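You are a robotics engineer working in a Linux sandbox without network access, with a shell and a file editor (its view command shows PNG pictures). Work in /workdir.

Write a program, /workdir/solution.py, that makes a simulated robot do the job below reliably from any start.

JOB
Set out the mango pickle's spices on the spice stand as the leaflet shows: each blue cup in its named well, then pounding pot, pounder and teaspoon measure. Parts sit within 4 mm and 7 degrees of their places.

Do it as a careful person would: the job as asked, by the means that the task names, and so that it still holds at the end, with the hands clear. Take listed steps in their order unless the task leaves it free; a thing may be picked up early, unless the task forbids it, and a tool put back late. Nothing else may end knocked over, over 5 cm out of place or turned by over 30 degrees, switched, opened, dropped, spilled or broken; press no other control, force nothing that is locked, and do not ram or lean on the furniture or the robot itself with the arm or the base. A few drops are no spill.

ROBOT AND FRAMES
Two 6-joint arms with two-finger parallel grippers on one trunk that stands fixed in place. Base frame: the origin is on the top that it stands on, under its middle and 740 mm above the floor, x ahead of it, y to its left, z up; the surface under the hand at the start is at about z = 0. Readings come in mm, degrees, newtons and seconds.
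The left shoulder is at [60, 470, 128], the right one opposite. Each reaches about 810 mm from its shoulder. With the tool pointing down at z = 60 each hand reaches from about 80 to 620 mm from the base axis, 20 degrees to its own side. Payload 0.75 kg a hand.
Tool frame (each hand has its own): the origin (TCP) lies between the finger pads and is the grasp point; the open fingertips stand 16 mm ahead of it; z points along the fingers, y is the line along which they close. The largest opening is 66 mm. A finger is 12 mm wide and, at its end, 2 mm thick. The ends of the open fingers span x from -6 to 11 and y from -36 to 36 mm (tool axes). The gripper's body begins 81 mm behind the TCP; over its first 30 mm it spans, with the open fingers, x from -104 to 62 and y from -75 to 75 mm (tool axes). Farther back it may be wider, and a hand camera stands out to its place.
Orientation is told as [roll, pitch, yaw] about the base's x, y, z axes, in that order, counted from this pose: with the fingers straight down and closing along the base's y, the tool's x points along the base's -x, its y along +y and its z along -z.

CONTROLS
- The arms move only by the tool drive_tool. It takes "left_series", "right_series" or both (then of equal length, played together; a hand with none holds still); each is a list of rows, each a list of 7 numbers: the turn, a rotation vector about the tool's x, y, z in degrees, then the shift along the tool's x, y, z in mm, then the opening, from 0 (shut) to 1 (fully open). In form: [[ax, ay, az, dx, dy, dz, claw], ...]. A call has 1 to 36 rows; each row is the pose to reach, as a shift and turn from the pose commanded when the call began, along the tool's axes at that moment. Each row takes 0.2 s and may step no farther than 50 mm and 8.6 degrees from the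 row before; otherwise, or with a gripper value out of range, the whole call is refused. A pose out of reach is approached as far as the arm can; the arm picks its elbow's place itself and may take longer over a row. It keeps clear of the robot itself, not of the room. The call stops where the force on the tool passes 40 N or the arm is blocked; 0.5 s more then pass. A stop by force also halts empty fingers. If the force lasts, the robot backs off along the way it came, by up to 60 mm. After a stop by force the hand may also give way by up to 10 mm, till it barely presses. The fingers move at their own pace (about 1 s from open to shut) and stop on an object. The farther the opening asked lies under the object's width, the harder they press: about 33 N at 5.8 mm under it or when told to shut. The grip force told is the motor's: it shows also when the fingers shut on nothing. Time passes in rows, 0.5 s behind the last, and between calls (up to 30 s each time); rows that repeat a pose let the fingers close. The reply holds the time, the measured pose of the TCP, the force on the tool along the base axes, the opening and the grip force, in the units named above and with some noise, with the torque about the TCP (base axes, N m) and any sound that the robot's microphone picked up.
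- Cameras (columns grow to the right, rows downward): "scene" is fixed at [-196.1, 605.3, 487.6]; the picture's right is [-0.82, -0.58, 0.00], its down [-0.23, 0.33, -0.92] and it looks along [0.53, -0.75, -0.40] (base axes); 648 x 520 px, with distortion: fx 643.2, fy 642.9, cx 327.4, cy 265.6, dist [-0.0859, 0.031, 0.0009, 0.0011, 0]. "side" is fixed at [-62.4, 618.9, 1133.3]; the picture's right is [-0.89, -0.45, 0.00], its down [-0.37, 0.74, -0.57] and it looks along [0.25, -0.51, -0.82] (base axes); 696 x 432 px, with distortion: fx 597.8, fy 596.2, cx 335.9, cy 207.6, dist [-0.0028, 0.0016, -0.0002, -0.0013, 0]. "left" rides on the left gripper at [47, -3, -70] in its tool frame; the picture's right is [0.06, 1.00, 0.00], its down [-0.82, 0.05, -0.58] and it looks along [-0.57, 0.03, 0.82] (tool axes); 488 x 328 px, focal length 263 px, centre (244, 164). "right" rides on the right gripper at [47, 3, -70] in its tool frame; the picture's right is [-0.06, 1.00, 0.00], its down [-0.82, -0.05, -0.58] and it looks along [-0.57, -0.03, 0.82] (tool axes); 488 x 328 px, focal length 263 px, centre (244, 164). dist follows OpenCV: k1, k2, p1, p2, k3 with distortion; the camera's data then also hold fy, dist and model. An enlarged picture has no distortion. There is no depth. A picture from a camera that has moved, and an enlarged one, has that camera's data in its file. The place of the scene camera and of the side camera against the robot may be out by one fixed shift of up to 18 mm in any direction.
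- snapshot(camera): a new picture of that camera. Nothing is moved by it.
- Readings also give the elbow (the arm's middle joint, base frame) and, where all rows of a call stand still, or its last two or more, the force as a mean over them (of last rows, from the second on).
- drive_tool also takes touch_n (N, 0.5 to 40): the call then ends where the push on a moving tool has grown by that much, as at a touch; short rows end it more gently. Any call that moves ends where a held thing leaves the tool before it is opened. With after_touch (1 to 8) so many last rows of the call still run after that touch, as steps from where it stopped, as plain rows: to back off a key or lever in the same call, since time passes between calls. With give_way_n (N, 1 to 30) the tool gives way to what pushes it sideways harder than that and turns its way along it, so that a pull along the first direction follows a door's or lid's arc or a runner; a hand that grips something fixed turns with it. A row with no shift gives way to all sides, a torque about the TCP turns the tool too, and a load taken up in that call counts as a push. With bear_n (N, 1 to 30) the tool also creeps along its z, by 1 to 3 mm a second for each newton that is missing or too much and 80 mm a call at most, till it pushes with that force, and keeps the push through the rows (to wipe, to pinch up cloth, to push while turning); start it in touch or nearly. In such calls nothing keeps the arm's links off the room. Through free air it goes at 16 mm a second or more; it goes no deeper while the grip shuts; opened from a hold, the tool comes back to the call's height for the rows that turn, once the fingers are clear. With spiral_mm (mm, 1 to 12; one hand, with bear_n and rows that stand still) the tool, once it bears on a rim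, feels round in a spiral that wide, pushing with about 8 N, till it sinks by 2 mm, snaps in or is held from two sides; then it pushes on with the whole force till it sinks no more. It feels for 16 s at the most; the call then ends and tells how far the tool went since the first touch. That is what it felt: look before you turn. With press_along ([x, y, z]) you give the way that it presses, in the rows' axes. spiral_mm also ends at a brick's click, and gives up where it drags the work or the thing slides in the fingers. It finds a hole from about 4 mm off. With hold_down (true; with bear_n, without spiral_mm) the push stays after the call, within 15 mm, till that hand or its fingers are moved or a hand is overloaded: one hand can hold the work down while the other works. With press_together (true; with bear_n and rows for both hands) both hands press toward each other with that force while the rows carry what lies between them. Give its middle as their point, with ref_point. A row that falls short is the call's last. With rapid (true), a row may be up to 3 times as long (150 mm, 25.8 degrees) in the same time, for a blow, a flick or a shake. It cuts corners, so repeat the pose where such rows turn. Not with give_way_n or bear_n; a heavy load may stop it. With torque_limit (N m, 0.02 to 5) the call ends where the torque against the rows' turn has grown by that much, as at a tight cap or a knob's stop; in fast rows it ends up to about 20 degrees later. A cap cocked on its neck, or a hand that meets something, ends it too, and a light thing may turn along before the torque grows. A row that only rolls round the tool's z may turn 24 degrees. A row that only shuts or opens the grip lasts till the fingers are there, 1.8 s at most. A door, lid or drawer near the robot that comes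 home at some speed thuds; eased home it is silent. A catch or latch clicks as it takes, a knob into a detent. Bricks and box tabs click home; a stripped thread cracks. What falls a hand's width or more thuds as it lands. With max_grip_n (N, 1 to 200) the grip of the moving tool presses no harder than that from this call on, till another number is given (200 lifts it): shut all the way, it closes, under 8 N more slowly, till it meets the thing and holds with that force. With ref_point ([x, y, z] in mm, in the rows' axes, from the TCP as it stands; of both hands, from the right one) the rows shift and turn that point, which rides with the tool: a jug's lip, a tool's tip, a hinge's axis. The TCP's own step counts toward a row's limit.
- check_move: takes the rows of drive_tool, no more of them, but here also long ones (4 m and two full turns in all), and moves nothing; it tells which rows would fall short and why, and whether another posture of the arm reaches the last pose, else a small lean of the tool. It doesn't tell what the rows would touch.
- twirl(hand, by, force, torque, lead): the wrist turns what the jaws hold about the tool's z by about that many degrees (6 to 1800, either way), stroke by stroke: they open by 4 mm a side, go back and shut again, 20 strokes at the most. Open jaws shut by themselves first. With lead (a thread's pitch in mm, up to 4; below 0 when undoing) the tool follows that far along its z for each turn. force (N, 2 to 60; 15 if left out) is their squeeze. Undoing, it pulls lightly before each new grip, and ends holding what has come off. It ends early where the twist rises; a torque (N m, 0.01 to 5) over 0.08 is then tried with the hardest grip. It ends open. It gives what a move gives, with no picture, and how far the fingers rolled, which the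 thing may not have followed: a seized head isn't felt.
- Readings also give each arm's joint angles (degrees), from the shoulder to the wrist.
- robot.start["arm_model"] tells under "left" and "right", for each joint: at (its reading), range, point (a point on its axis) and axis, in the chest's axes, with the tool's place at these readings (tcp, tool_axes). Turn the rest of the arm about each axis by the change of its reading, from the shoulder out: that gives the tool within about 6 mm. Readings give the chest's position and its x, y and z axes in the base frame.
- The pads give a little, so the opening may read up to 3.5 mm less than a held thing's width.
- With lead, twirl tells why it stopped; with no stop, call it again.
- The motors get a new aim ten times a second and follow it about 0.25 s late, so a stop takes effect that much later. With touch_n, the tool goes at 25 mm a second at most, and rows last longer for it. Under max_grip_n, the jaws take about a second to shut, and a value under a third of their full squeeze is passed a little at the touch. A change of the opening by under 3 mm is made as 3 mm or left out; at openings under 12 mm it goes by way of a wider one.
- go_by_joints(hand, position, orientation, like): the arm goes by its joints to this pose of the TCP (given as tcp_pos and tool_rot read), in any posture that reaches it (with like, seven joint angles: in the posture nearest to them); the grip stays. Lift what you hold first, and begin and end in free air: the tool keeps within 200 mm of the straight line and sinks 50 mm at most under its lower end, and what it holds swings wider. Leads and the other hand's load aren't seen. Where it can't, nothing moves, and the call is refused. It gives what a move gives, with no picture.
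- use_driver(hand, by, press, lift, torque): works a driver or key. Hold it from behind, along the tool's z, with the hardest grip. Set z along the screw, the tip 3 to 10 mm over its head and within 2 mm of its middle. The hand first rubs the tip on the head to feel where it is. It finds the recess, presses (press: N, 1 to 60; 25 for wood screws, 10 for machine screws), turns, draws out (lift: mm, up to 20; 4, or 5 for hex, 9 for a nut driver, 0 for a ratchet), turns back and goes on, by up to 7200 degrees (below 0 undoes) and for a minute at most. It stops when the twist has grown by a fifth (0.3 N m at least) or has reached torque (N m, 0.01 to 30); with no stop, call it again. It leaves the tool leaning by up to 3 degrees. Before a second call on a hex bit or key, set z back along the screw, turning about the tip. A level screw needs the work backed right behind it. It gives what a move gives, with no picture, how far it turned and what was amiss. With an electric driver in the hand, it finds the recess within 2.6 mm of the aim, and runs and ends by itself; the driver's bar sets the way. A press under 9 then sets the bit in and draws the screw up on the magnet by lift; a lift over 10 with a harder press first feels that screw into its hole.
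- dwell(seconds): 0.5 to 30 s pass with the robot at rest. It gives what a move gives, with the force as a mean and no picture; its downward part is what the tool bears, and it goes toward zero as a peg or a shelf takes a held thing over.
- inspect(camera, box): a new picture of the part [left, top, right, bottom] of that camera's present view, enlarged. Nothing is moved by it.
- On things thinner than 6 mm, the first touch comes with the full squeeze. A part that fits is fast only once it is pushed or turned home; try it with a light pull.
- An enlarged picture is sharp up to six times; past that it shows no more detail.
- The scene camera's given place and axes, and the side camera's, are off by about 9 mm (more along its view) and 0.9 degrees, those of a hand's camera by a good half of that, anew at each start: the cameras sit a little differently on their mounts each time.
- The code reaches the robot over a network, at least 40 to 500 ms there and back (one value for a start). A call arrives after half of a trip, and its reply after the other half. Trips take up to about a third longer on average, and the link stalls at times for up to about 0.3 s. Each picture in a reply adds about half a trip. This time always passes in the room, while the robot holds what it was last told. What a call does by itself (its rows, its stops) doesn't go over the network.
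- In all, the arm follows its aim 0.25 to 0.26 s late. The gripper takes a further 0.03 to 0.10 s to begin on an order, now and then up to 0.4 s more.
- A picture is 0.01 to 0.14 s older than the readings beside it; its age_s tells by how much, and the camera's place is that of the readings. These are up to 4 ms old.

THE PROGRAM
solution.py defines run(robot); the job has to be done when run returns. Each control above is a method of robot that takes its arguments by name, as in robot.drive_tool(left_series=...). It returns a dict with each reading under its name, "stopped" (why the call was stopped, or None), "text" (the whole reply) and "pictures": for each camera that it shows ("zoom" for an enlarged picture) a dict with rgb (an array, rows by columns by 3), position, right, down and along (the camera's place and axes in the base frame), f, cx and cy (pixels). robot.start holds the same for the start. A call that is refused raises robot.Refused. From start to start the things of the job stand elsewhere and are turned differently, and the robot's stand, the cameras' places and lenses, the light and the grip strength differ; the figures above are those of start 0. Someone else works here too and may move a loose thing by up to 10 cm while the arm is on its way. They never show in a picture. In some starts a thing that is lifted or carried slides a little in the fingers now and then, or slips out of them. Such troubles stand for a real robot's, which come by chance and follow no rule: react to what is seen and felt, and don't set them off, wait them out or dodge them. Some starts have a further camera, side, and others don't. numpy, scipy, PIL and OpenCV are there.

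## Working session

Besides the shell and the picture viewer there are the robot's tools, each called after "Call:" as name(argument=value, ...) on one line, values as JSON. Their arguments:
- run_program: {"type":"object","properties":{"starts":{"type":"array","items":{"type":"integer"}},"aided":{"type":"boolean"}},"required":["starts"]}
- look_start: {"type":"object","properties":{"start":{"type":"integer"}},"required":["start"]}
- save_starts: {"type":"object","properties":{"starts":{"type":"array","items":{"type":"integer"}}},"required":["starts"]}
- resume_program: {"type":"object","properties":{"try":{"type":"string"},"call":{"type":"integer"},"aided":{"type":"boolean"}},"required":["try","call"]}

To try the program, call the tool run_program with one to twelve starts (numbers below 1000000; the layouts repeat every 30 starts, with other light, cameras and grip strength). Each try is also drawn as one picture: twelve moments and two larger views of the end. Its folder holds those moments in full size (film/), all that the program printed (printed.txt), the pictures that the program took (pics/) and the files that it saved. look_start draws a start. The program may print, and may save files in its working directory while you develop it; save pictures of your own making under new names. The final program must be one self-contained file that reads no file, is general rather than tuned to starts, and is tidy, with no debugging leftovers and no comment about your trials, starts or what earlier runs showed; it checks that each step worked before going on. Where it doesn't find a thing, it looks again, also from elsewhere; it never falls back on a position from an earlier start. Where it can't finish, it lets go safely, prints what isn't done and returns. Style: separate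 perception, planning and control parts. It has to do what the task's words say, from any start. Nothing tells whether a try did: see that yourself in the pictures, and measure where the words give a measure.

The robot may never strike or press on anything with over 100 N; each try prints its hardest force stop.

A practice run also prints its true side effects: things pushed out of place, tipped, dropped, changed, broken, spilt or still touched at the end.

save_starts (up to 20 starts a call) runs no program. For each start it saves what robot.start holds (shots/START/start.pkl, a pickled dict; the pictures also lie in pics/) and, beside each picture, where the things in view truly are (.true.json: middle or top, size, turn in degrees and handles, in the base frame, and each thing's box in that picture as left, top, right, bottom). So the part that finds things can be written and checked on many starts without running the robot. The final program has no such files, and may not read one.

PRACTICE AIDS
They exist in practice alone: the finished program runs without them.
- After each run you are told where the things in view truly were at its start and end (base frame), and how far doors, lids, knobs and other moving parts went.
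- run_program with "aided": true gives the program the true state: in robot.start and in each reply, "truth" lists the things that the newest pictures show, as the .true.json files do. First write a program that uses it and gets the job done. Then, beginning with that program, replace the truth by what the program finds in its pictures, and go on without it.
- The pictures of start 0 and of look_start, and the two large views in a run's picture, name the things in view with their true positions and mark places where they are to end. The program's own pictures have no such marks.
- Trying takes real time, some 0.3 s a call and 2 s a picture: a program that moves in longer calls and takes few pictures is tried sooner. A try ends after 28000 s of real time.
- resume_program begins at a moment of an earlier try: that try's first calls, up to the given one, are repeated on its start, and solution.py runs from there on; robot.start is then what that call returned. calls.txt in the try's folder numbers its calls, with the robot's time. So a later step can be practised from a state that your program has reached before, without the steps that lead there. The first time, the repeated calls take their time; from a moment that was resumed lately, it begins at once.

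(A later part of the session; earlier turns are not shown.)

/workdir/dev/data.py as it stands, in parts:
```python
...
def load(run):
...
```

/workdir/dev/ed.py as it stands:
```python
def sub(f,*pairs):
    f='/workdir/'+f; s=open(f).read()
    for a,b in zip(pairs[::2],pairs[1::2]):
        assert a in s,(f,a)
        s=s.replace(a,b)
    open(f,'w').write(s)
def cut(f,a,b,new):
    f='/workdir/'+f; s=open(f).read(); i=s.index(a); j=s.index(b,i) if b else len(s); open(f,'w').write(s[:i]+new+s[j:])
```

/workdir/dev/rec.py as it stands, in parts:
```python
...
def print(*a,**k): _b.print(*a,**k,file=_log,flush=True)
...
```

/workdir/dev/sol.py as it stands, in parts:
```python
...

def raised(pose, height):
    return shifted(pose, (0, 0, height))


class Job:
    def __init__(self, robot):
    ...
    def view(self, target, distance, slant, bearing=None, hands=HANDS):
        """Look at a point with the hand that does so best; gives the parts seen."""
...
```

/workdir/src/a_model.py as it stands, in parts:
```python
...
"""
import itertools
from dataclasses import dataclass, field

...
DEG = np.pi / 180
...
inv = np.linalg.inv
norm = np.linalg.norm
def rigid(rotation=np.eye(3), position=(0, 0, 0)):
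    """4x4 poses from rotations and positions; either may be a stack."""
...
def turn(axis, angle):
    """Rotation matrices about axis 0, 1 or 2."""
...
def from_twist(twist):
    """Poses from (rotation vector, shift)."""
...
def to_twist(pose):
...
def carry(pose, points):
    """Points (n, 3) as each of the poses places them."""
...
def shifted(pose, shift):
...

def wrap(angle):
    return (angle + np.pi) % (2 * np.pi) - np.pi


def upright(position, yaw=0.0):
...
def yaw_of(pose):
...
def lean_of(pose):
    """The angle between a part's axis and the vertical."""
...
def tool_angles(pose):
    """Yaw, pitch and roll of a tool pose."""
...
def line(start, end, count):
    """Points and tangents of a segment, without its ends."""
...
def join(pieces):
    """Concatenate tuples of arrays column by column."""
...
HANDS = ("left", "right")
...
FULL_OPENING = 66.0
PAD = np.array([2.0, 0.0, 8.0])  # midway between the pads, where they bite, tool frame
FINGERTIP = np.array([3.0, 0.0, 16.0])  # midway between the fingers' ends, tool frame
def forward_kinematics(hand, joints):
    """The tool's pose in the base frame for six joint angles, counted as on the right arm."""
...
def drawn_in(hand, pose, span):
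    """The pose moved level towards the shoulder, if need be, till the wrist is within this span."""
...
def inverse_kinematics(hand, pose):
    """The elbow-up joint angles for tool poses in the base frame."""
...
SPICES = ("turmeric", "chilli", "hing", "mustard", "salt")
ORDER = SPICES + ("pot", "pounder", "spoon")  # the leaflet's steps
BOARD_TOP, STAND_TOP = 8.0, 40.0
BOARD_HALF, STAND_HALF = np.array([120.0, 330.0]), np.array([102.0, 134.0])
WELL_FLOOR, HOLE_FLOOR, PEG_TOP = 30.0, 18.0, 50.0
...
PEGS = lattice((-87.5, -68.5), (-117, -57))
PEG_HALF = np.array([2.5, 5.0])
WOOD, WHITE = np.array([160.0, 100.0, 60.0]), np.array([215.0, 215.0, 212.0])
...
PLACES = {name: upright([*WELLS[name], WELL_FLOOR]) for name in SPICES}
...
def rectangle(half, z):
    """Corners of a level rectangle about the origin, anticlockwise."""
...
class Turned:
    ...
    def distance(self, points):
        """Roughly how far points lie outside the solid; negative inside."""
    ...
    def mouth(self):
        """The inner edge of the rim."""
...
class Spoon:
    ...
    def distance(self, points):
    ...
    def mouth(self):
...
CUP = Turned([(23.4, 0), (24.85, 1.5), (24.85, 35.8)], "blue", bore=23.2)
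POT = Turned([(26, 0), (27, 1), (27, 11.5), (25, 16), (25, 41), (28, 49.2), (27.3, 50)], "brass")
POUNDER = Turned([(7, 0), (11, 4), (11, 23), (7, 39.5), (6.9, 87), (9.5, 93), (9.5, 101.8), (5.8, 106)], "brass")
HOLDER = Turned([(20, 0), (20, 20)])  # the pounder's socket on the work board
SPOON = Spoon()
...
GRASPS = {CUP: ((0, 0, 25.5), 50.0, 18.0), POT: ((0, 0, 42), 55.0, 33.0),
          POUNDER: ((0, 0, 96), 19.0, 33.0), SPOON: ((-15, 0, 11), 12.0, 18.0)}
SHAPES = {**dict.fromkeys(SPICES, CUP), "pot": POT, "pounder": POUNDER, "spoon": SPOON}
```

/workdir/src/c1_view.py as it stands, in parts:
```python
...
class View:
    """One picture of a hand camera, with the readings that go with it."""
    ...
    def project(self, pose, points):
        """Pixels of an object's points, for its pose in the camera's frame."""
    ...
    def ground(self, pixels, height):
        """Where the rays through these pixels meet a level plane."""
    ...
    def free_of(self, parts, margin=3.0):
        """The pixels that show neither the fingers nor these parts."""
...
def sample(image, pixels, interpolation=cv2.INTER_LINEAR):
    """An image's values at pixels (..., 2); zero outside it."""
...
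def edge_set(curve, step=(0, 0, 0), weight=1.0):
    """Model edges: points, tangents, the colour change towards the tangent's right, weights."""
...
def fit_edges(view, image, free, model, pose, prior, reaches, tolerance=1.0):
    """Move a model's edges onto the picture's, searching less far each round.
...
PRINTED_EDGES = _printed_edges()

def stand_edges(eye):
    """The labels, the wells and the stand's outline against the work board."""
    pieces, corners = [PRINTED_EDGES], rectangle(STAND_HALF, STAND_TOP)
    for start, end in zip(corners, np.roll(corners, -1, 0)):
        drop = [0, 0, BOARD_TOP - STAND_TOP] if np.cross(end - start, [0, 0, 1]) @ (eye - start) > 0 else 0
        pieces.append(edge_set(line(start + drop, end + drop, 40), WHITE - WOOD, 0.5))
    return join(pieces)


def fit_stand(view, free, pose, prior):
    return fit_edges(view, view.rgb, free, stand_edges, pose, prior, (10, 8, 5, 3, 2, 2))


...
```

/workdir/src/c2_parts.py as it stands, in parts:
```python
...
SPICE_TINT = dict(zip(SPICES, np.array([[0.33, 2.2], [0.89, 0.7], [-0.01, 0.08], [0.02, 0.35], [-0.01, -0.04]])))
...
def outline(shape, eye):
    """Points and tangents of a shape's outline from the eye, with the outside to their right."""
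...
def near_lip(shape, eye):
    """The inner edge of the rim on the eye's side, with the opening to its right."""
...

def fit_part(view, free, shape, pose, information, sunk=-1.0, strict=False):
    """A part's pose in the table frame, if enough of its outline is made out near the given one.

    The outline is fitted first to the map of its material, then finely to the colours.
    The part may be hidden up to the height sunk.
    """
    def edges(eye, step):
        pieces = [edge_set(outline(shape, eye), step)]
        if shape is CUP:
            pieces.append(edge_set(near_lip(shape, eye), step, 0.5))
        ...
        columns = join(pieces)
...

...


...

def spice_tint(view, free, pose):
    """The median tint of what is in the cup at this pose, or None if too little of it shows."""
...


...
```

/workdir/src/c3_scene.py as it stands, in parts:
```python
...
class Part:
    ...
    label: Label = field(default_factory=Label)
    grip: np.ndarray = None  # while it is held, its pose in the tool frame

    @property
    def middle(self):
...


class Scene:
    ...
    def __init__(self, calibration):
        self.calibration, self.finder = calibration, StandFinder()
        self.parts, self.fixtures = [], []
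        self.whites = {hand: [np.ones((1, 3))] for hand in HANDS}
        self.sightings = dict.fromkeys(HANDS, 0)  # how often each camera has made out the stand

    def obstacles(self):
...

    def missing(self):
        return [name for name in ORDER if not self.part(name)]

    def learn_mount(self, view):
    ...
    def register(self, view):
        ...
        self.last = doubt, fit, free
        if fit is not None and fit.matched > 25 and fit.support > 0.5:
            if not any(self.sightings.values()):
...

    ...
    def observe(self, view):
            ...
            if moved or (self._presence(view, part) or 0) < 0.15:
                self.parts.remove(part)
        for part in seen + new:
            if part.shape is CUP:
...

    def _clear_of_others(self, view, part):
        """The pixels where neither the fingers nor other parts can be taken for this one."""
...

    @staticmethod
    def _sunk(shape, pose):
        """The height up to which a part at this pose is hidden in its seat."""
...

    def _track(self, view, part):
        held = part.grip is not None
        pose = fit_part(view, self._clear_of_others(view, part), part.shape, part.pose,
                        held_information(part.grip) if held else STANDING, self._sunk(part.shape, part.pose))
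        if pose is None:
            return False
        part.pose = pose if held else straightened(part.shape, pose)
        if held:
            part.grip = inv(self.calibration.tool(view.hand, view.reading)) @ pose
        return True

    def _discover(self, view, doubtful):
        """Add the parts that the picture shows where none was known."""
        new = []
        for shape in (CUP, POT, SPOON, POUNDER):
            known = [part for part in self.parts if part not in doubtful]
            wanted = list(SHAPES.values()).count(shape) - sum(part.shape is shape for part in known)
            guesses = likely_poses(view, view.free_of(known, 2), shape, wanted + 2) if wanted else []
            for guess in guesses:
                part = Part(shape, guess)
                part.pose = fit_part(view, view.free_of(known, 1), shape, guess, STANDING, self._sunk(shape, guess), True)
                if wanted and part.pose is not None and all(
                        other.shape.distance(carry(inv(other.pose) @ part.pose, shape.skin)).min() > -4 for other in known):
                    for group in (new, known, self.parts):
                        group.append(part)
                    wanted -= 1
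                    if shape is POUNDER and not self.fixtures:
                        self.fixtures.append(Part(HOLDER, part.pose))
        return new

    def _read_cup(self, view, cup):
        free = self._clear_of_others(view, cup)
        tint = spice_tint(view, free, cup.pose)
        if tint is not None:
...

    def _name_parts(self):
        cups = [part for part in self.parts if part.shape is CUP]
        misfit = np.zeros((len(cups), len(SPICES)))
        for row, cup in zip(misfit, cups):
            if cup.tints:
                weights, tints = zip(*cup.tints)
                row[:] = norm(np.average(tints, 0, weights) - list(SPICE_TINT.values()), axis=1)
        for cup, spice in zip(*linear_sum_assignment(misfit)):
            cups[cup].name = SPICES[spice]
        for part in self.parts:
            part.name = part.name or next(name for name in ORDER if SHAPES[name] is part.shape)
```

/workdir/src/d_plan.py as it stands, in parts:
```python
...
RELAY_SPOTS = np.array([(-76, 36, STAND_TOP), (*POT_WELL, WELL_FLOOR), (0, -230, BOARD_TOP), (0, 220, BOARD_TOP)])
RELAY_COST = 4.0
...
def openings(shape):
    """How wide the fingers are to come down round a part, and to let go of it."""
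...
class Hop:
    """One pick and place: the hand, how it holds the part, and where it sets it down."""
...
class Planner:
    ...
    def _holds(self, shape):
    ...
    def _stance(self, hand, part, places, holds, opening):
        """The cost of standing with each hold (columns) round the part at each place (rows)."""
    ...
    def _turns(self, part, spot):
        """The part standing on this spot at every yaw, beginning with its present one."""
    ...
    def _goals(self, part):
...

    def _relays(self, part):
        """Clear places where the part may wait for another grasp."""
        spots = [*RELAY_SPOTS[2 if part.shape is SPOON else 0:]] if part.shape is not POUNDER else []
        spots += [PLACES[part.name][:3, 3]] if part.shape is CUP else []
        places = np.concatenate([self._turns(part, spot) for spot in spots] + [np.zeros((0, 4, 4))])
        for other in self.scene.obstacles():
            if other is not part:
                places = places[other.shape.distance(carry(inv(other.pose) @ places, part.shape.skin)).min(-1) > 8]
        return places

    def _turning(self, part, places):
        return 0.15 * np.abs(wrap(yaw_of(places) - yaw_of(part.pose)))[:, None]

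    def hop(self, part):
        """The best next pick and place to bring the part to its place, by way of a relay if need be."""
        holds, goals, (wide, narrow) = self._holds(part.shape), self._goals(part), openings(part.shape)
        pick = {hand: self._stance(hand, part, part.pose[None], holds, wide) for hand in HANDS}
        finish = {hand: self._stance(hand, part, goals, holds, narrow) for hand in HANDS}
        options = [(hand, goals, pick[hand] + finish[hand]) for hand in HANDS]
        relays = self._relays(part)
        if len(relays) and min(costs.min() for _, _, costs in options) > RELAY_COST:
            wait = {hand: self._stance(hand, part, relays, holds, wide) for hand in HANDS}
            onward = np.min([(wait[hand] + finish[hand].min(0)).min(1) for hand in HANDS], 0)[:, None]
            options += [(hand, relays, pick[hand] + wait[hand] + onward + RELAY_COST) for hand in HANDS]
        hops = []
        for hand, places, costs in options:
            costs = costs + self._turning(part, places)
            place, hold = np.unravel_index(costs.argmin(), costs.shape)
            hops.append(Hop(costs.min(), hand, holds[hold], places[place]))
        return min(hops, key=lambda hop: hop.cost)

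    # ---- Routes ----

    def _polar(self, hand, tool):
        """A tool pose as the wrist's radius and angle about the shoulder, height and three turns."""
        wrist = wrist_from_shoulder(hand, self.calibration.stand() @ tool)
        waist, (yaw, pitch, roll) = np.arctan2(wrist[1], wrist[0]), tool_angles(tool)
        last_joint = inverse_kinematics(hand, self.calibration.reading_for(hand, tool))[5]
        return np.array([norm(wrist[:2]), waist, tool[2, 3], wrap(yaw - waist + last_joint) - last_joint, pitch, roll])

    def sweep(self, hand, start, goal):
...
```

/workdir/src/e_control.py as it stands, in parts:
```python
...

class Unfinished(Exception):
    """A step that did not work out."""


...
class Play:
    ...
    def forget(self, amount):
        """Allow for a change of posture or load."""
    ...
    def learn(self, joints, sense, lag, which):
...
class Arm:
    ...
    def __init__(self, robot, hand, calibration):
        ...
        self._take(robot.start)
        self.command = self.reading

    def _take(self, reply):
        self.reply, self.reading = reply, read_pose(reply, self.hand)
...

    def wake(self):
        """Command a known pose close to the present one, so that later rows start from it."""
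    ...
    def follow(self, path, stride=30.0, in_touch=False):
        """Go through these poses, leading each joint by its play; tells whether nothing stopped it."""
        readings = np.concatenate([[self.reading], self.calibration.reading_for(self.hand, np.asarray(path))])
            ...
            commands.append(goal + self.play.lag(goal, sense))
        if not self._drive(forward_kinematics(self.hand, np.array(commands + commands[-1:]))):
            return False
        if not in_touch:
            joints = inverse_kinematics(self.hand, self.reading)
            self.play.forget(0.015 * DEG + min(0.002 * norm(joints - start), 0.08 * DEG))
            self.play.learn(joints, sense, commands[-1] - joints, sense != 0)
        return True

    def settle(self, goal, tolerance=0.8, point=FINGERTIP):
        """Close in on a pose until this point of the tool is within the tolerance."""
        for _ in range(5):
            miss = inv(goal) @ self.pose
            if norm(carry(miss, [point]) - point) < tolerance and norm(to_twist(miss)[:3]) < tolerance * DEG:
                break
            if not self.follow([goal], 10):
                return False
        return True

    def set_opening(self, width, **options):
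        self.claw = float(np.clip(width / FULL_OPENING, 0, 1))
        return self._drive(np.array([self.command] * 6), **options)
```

View /workdir/view/a.jpg

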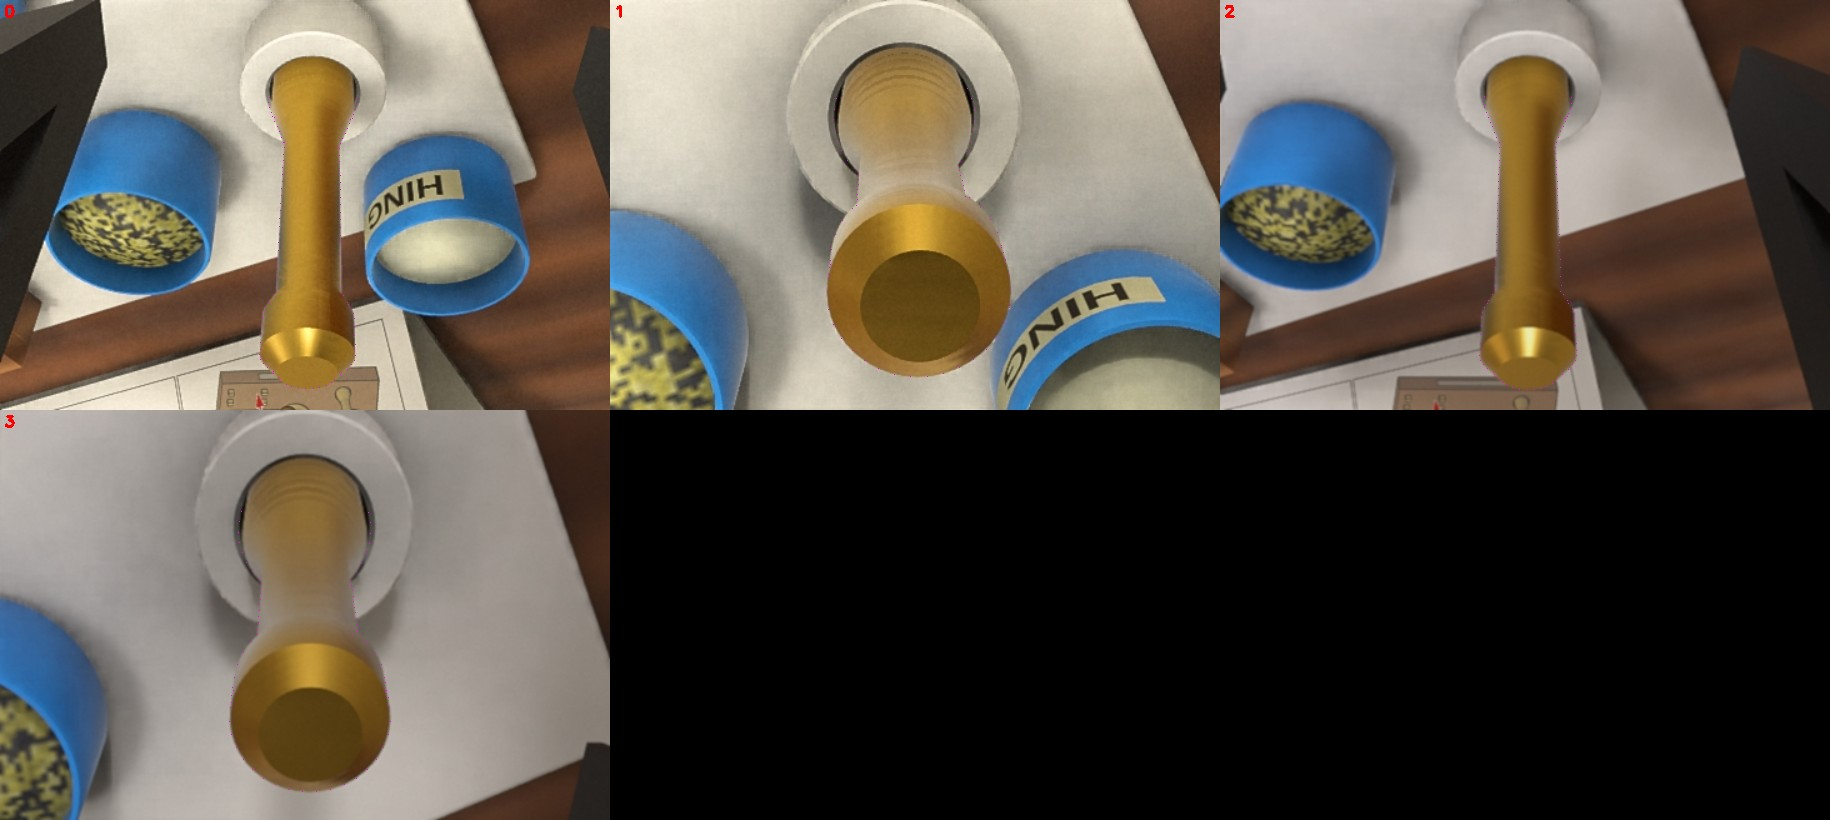

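```bash
cd /workdir && cp -r src src_v1 && python - <<'E'
import sys; sys.path.insert(0,'dev')
from ed import *
# ---------- model
sub('src/a_model.py','SPOON: ((-15, 0, 11), 12.0, 18.0)}','SPOON: ((-28, 0, 11), 12.0, 25.0)}')
# ---------- view: pegs
cut('src/c1_view.py','def stand_edges(eye):','def fit_stand(','''def block_outline(eye, centre, half, bottom, top, step, counts, weight):
    """The level edges on the outline of an upright block."""
    corners = rectangle(half, top) + [*centre, 0]
    for start, end, count in zip(corners, np.roll(corners, -1, 0), counts * 2):
        drop = [0, 0, bottom - top] if np.cross(end - start, [0, 0, 1]) @ (eye - start) > 0 else 0
        yield edge_set(line(start + drop, end + drop, count), step, weight)


def stand_edges(eye):
    """The labels, the wells, the stand's outline against the work board, and the pegs if near."""
    pieces = [PRINTED_EDGES, *block_outline(eye, (0, 0), STAND_HALF, BOARD_TOP, STAND_TOP, WHITE - WOOD, (40, 40), 0.5)]
    for peg in PEGS:
        if norm(eye - [*peg, PEG_TOP]) < 130:
            pieces += block_outline(eye, peg, PEG_HALF, STAND_TOP, PEG_TOP, (0.3, -1, 0.6), (3, 7), 1.0)
    return join(pieces)


''')
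# ---------- parts
cut('src/c2_parts.py','def fit_part(','def spice_tint(','''def fit_part(view, free, shape, pose, information, strict):
    """How well a part's outline is made out near a pose (0 if too poorly), and the fitted pose.

    The outline is fitted first to the map of its material, then finely to the colours.
    """
    hidden = 0 if shape is SPOON else seat_depth(shape, pose)

    def edges(eye, step):
        pieces = [edge_set(outline(shape, eye), step)]
        if shape is CUP:
            pieces.append(edge_set(near_lip(shape, eye), step, 0.5))
        elif shape is SPOON and not any(step) and eye[2] > shape.height:
            pieces.append(edge_set(shape.mouth(), (1, 1, 1), 0.5))
        columns = join(pieces)
        return tuple(column[columns[0][:, 2] > hidden - 1] for column in columns)

    start = inv(view.pose) @ pose
    prior = start, information + np.diag([0, 0, 0 if shape is SPOON else 1e8, 0, 0, 0])
    reach = np.clip(6 * view.focal / norm(start[:3, 3]), 5, 16)
    material = np.dstack([100 + 80 * cv2.GaussianBlur(view.materials[shape.material], (0, 0), 0.8)] * 3)
    rough = fit_edges(view, material, free, lambda eye: edges(eye, (-1, -1, -1)), start, prior,
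                      [reach] + [r for r in (11, 7) if r < reach] + [4, 3], 2.0)
    fine = fit_edges(view, view.rgb, free, lambda eye: edges(eye, (1, 0, -1) if shape is CUP else (0, 0, 0)),
                     rough.pose, prior, (2.5, 2))
    # seen from above, the pounder's shaft mirrors its surroundings and is missing from the map
    support = min(rough.support + (0.35 if shape is POUNDER and not strict else 0), 1.2 * fine.support)
    share = fine.seen / max(edges(inv(start)[:3, 3], (0, 0, 0))[3].sum(), 1)
    good = support > 0.6 and support * share > (0.45 if strict else 0.33)
    return good * (support + fine.support) / 2, view.pose @ fine.pose


def best_fit(view, free, shape, guesses, strict=False):
    """The part's pose from the best of these (pose, information), the first being likeliest; or None."""
    best, best_pose = 0.0, None
    for rank, (pose, information) in enumerate(guesses):
        score, pose = fit_part(view, free, shape, pose, information, strict)
        score -= 0.08 * (rank > 0)
        if score > max(best, 0.55 * (rank > 0)):
            best, best_pose = score, pose
        if best > 0.84:
            break
    return best_pose


def spread_information(turns, shifts):
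    """Information matrix for these standard deviations, in degrees and mm."""
    return np.diag(1 / np.r_[np.multiply(turns, DEG), shifts] ** 2)


def standing_guesses(pose, unsettled):
    """Where a free part may be: level near this pose or, if it has been handled, tilted."""
    yield pose, spread_information((1, 1, 8), (6, 6, 2))
    if unsettled:
        for tilt in ((0, 0), (15, 0), (-15, 0), (0, 15), (0, -15)):
            yield raised(pose, 0.3 * norm(tilt)) @ from_twist([*np.multiply(tilt, DEG), 0, 0, 0, 0]), \\
                spread_information((8, 8, 8), (6, 6, 5))


def held_guesses(tool, grip):
    """Where a held part may be: it can slide and swing only between the pads."""
    axes = grip[:3, :3]
    to_pads = np.block([[axes, 0 * axes], [np.cross(grip[:3, 3] - PAD, axes.T).T, axes]])
    yield tool @ grip, to_pads.T @ spread_information((1, 3, 1), (3, 0.7, 3)) @ to_pads
    for swing, x, z in ((0, 0, 6), (0, 6, 0), (0, -6, 0), (10, 0, 2), (-10, 0, 2), (22, 0, 2), (-22, 0, 2)):
        slide = rigid(turn(1, swing * DEG), PAD + [x, 0, z]) @ rigid(position=-PAD)
        yield tool @ slide @ grip, to_pads.T @ spread_information((1.5, 8, 1.5), (4, 0.7, 4)) @ to_pads


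def straightened(shape, pose):
    """The pose set upright about the grasp point, if it leans no more than a fit may err."""
    point = np.array(GRASPS[shape][0], float)
    level = upright(carry(pose, [point])[0], yaw_of(pose)) @ rigid(position=-point)
    return level if lean_of(pose) < 3 * DEG else pose


def in_range(view, points):
    """Whether points are near enough, and seen steeply enough, for a good fit."""
    sight = view.pose[:3, 3] - points
    return (norm(sight, axis=-1) < 460) & (norm(sight[..., :2], axis=-1) < 1.4 * sight[..., 2] + 45)


def likely_poses(view, free, shape, count):
    """Upright poses at which the shape's probes fall on its material, the best first."""
    material = cv2.dilate(view.materials[shape.material] * free, np.ones((3, 3)))
    middle = shape.height / 2 + BOARD_TOP
    scale = view.focal / (view.pose[2, 3] - middle)
    stride = int(np.clip(2 * scale, 2, 6))
    near = cv2.distanceTransform((material < 0.7).astype(np.uint8), cv2.DIST_L2, 3) < shape.hollow * scale + 2
    seeds = np.argwhere(near[::stride, ::stride])[:, ::-1] * float(stride)
    spots = view.ground(seeds, middle)[:, :2]
    for _ in range(2):
        spots = view.ground(seeds, support_height(spots)[:, None] + shape.height / 2)[:, :2]
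    spots = spots[(spots[:, 0] < 175) & in_range(view, np.c_[spots, np.full(len(spots), middle)])]
    if not len(spots):
        return []
    yaws = np.arange(0, 360, 5 if shape is SPOON else 360) * DEG
    poses = upright(np.c_[spots, support_height(spots)][:, None], yaws).reshape(-1, 4, 4)
    evidence = np.where(free > 0, material - 0.5, 0).astype(np.float32)
    points, weights = shape.probes
    scores = sample(evidence, view.project(inv(view.pose) @ poses, points)) @ weights / np.abs(weights).sum()
    best = []
    while len(best) < count and scores.max() > 0.2:
        best.append(poses[scores.argmax()])
        scores[norm(poses[:, :2, 3] - best[-1][:2, 3], axis=1) < 20] = 0
    return best


''')
sub('src/a_model.py','''def wrap(angle):''','''def raised(pose, height):
    return shifted(pose, (0, 0, height))


def wrap(angle):''')
open('src/a_model.py','a').write('''

def on_stand(spots):
    return (np.abs(spots) < STAND_HALF).all(-1)


def support_height(spots):
    """The height of what a part stands on at these spots (n, 2)."""
    height = np.where((np.abs(spots) < BOARD_HALF + 10).all(-1), BOARD_TOP, 0)
    height = np.where(on_stand(spots), STAND_TOP, height)
    for name in ORDER[:-1]:
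        height = np.where(norm(spots - PLACES[name][:2, 3], axis=-1) < 7, PLACES[name][2, 3], height)
    return height


def seat_depth(shape, pose):
    """How deep a part at this pose sits in a well, in a socket or between the pegs."""
    if on_stand(pose[:2, 3]):
        brim = PEG_TOP if shape is SPOON else STAND_TOP
    else:
        brim = BOARD_TOP + HOLDER.height if shape is POUNDER else 0
    return max(brim - pose[2, 3], 0) if lean_of(pose) < 20 * DEG else 0
''')
# ---------- scene
sub('src/c3_scene.py','''    grip: np.ndarray = None  # while it is held, its pose in the tool frame
''','''    grip: np.ndarray = None  # while it is held, its pose in the tool frame
    sure: bool = True  # whether a picture has shown it since it was last touched or doubted
''',
'''        self.parts, self.fixtures = [], []
''','''        self.parts, self.fixtures = [], []
        self.lost = None  # the last part that went missing
''',
'''    def missing(self):
        return [name for name in ORDER if not self.part(name)]
''','''    def held(self):
        return next((part for part in self.parts if part.grip is not None), None)

    def missing(self):
        return [name for name in ORDER if not self.part(name)]

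    def lose(self, part):
        self.parts.remove(part)
        self.lost = part
''',
'''        if fit is not None and fit.matched > 25 and fit.support > 0.5:''','''        if fit is not None and fit.matched > (10 if doubt < 2 else 25) and fit.support > 0.5:''',
'''                self.parts.remove(part)
        for part in seen + new:''','''                self.lose(part)
        for part in seen + new:''')
cut('src/c3_scene.py','    @staticmethod\n    def _sunk','    def _read_cup','''    def _track(self, view, part):
        """Follow a known part; tells whether it was made out."""
        tool, held = self.calibration.tool(view.hand, view.reading), part.grip is not None
        guesses = held_guesses(tool, part.grip) if held else standing_guesses(part.pose, not part.sure)
        pose = best_fit(view, self._clear_of_others(view, part), part.shape, guesses)
        if pose is not None:
            part.pose, part.grip = (pose, inv(tool) @ pose) if held else (straightened(part.shape, pose), None)
            part.sure = True
        return pose is not None

    def _discover(self, view, doubtful):
        """Add the parts that the picture shows where none was known."""
        new = []
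        for shape in (CUP, POT, SPOON, POUNDER):
            known = [part for part in self.parts if part not in doubtful]
            wanted = list(SHAPES.values()).count(shape) - sum(part.shape is shape for part in known)
            upset = self.lost is not None and self.lost.shape is shape and not self.lost.sure
            for guess in likely_poses(view, view.free_of(known, 2), shape, wanted + 2) if wanted else []:
                pose = best_fit(view, view.free_of(known, 1), shape, standing_guesses(guess, upset), True)
                if pose is None or any(other.shape.distance(carry(inv(other.pose) @ pose, shape.skin)).min() < -4
                                       for other in known):
                    continue
                part = Part(shape, straightened(shape, pose))
                for group in (new, known, self.parts):
                    group.append(part)
                if shape is POUNDER and not self.fixtures:
                    self.fixtures.append(Part(HOLDER, part.pose))
                wanted -= 1
                if not wanted:
                    break
        return new

''')
cut('src/c3_scene.py','    def _name_parts',None,'''    def _name_parts(self):
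        """Share the spices out among the cups whose contents have been seen."""
        cups = [part for part in self.parts if part.tints]
        misfit = np.zeros((len(cups), len(SPICES)))
        for row, cup in zip(misfit, cups):
            weights, tints = zip(*cup.tints)
            row[:] = norm(np.average(tints, 0, weights) - list(SPICE_TINT.values()), axis=1)
        for cup, spice in zip(*linear_sum_assignment(misfit)):
            cups[cup].name = SPICES[spice]
        for part, name in itertools.product(self.parts, ORDER[len(SPICES):]):
            if part.shape is SHAPES[name]:
                part.name = name
''')
# ---------- plan
cut('src/d_plan.py','    def _relays(self, part):','    # ---- Routes','''    def _relays(self, part):
        """Clear places where the part may wait for another grasp."""
        if part.shape is POUNDER:
            return np.concatenate([self._turns(part, spot.pose[:3, 3]) for spot in self.scene.fixtures])
        spots = [*RELAY_SPOTS[2:]] if part.shape is SPOON else [*RELAY_SPOTS, PLACES[part.name][:3, 3]]
        places = np.concatenate([self._turns(part, spot) for spot in spots])
        for other in self.scene.obstacles():
            if other is not part:
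                places = places[other.shape.distance(carry(inv(other.pose) @ places, part.shape.skin)).min(-1) > 8]
        return places

    def _turning(self, part, places):
        return 0.15 * np.abs(wrap(yaw_of(places) - yaw_of(part.pose)))[:, None]

    def hop(self, part):
        """The best next pick and place to bring the part to its place, by way of a relay if need be."""
        holds, goals, (wide, narrow) = self._holds(part.shape), self._goals(part), openings(part.shape)
        start = raised(part.pose, max(support_height(part.pose[:2, 3]) - part.pose[2, 3], 0))
        blind = 8.0 * (part.shape is SPOON) * (holds[:, 0, 0] > 0)  # the camera would not see the pegs
        pick = {hand: self._stance(hand, part, start[None], holds, wide) for hand in HANDS}
        finish = {hand: self._stance(hand, part, goals, holds, narrow) + blind for hand in HANDS}
        options = [(hand, goals, pick[hand] + finish[hand]) for hand in HANDS]
        relays = self._relays(part)
        if len(relays) and min(costs.min() for _, _, costs in options) > RELAY_COST:
            wait = {hand: self._stance(hand, part, relays, holds, wide) for hand in HANDS}
            onward = np.min([(wait[hand] + finish[hand].min(0)).min(1) for hand in HANDS], 0)[:, None]
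            options += [(hand, relays, pick[hand] + wait[hand] + onward + RELAY_COST) for hand in HANDS]
        hops = []
        for hand, places, costs in options:
            costs = costs + self._turning(part, places)
            place, hold = np.unravel_index(costs.argmin(), costs.shape)
            hops.append(Hop(costs.min(), hand, holds[hold], places[place]))
        return min(hops, key=lambda hop: hop.cost)

    def release_costs(self, hand, part, places):
        """The cost of letting go at each place, for the part as it now sits in the hand."""
        return self._stance(hand, part, places, inv(part.grip)[None], openings(part.shape)[1])[:, 0]

    def refuge(self, hand, part):
        """A place near by where the held part can be set down, or None."""
        places = self._relays(part)
        if not len(places):
            return None
        costs = (self.release_costs(hand, part, places) + self._turning(part, places)[:, 0]
                 + norm((places - part.pose)[:, :2, 3], axis=1) / 50)
        return places[costs.argmin()] if np.isfinite(costs.min()) else None

''')
# ---------- control
sub('src/e_control.py','''class Unfinished(Exception):
    """A step that did not work out."""''','''class Setback(Exception):
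    """A step that did not work out."""''')
cut('src/e_control.py','    def wake(self):','    @staticmethod\n    def _pace','''    def _call(self, control, **arguments):
        try:
            return getattr(self.robot, control)(**arguments)
        except self.robot.Refused as refusal:
            raise Setback(f"{control} was refused: {refusal}") from refusal

    def anchor(self):
        """Command a known pose close to the present one, so that later rows start from it."""
        command = drawn_in(self.hand, raised(self.reading, 10), 575)
        with contextlib.suppress(Setback):
            self._take(self._call("go_by_joints", hand=self.hand, position=command[:3, 3].tolist(),
                                  orientation=(tool_angles(command)[::-1] / DEG).tolist(),
                                  like=self.reply[f"{self.hand}_joint angles"]))
            self.anchored = not self.reply["stopped"]
        self.command = command if self.anchored else self.reading

    def picture(self):
        reply = self._call("snapshot", camera=self.hand)
        self._take(reply)
        return View(self.hand, reply["pictures"][self.hand], self.reading, self.opening)

    def _drive(self, commands, **options):
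        """Send commanded poses of the base frame as rows."""
        for batch in np.array_split(commands, (len(commands) + 23) // 24):
            rows = np.c_[to_twist(inv(self.command) @ batch) / np.repeat([DEG, 1], 3), np.full(len(batch), self.claw)]
            self._take(self._call("drive_tool", **{f"{self.hand}_series": rows.tolist()}, **options))
            self.command = batch[-1]
            if self.reply["stopped"]:
                self.command, self.anchored = self.reading, False
                raise Setback(f"the {self.hand} arm stopped: {self.reply['stopped']}")

''')
cut('src/e_control.py','        if not self._drive(forward_kinematics',None,'''        self._drive(forward_kinematics(self.hand, np.array(commands + commands[-1:])))
        if not in_touch:
            joints = inverse_kinematics(self.hand, self.reading)
            self.play.forget(0.015 * DEG + min(0.002 * norm(joints - start), 0.08 * DEG))
            self.play.learn(joints, sense, commands[-1] - joints, sense != 0)

    def settle(self, goal, tolerance, point=FINGERTIP):
        """Close in on a pose until this point of the tool is within the tolerance."""
        for _ in range(5):
            miss = inv(goal) @ self.pose
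            if norm(carry(miss, [point]) - point) < tolerance and norm(to_twist(miss)[:3]) < tolerance * DEG:
                return
            self.follow([goal], 10)

    def rise(self, height, stride=12.0):
        """Go straight up, or as nearly so as the arm reaches."""
        reading = drawn_in(self.hand, raised(self.reading, height), 596)
        self.follow([self.calibration.tool(self.hand, reading)], stride)

    def set_opening(self, width, **options):
        self.claw = float(np.clip(width / FULL_OPENING, 0, 1))
        self._drive(np.array([self.command] * 6), **options)
        self.play.forget(0.2 * DEG)
''')
sub('src/e_control.py','leading each joint by its play; tells whether nothing stopped it."""','leading each joint by its play."""',
 '''        self.command = self.reading

    def _take''','''        self.command, self.anchored = self.reading, False

    def _take''')
sub('src/a_model.py','import itertools\n','import contextlib\nimport itertools\n')
E
python - <<'E'
import pickle
D=pickle.load(open('/workdir/runs/013_start3/log.pkl','rb'))
for n,k,r in D['calls']:
    if n=='snapshot': print([k for k in r]); print(r['text']); break
for i,(n,k,r) in enumerate(D['calls']):
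    if r.get('stopped'): print(i,r['text'])
E
```

```text
['stopped', 'text', 'taken', 'truth', 'pictures']
taken
39 t: 85.3
left_tcp_pos: [322.3, 433.3, 250.1]
left_tool_rot: [0.6, 2.1, -4.3]
left_wrist_force: [1.0, 0.2, 0.6]
left_moment: [0.03, 0.04, 0.0]
left_gripper_width: 66.1
left_grasp_force: 0.1
left_joint angles: [8.3, -16.3, 0.0, 103.1, -0.4, 95.4, 3.9]
left_elbow: [33.0, 474.0, 433.0]
right_tcp_pos: [108.9, -210.7, 99.3]
right_tool_rot: [-1.0, -21.2, -35.2]
right_wrist_force: [-0.2, -0.9, -0.3]
right_moment: [0.0, -0.01, 0.0]
right_gripper_width: 0.0
right_grasp_force: 20.8
right_joint angles: [91.5, -3.4, 0.0, 122.4, -16.7, 75.5, 133.2]
right_elbow: [59.2, -428.1, 430.9]
right joints allow a turn about the tool's z of: [40.0, -300.0]
chest position: [-0.1, 0.2, 128.0]
chest axes: [[1.0, 0.0, 0.0], [0.0, 1.0, 0.0], [0.0, 0.0, 1.0]]
stopped in row 7 (right hand): the held thing left the tool; the commanded pose is now the measured one
```

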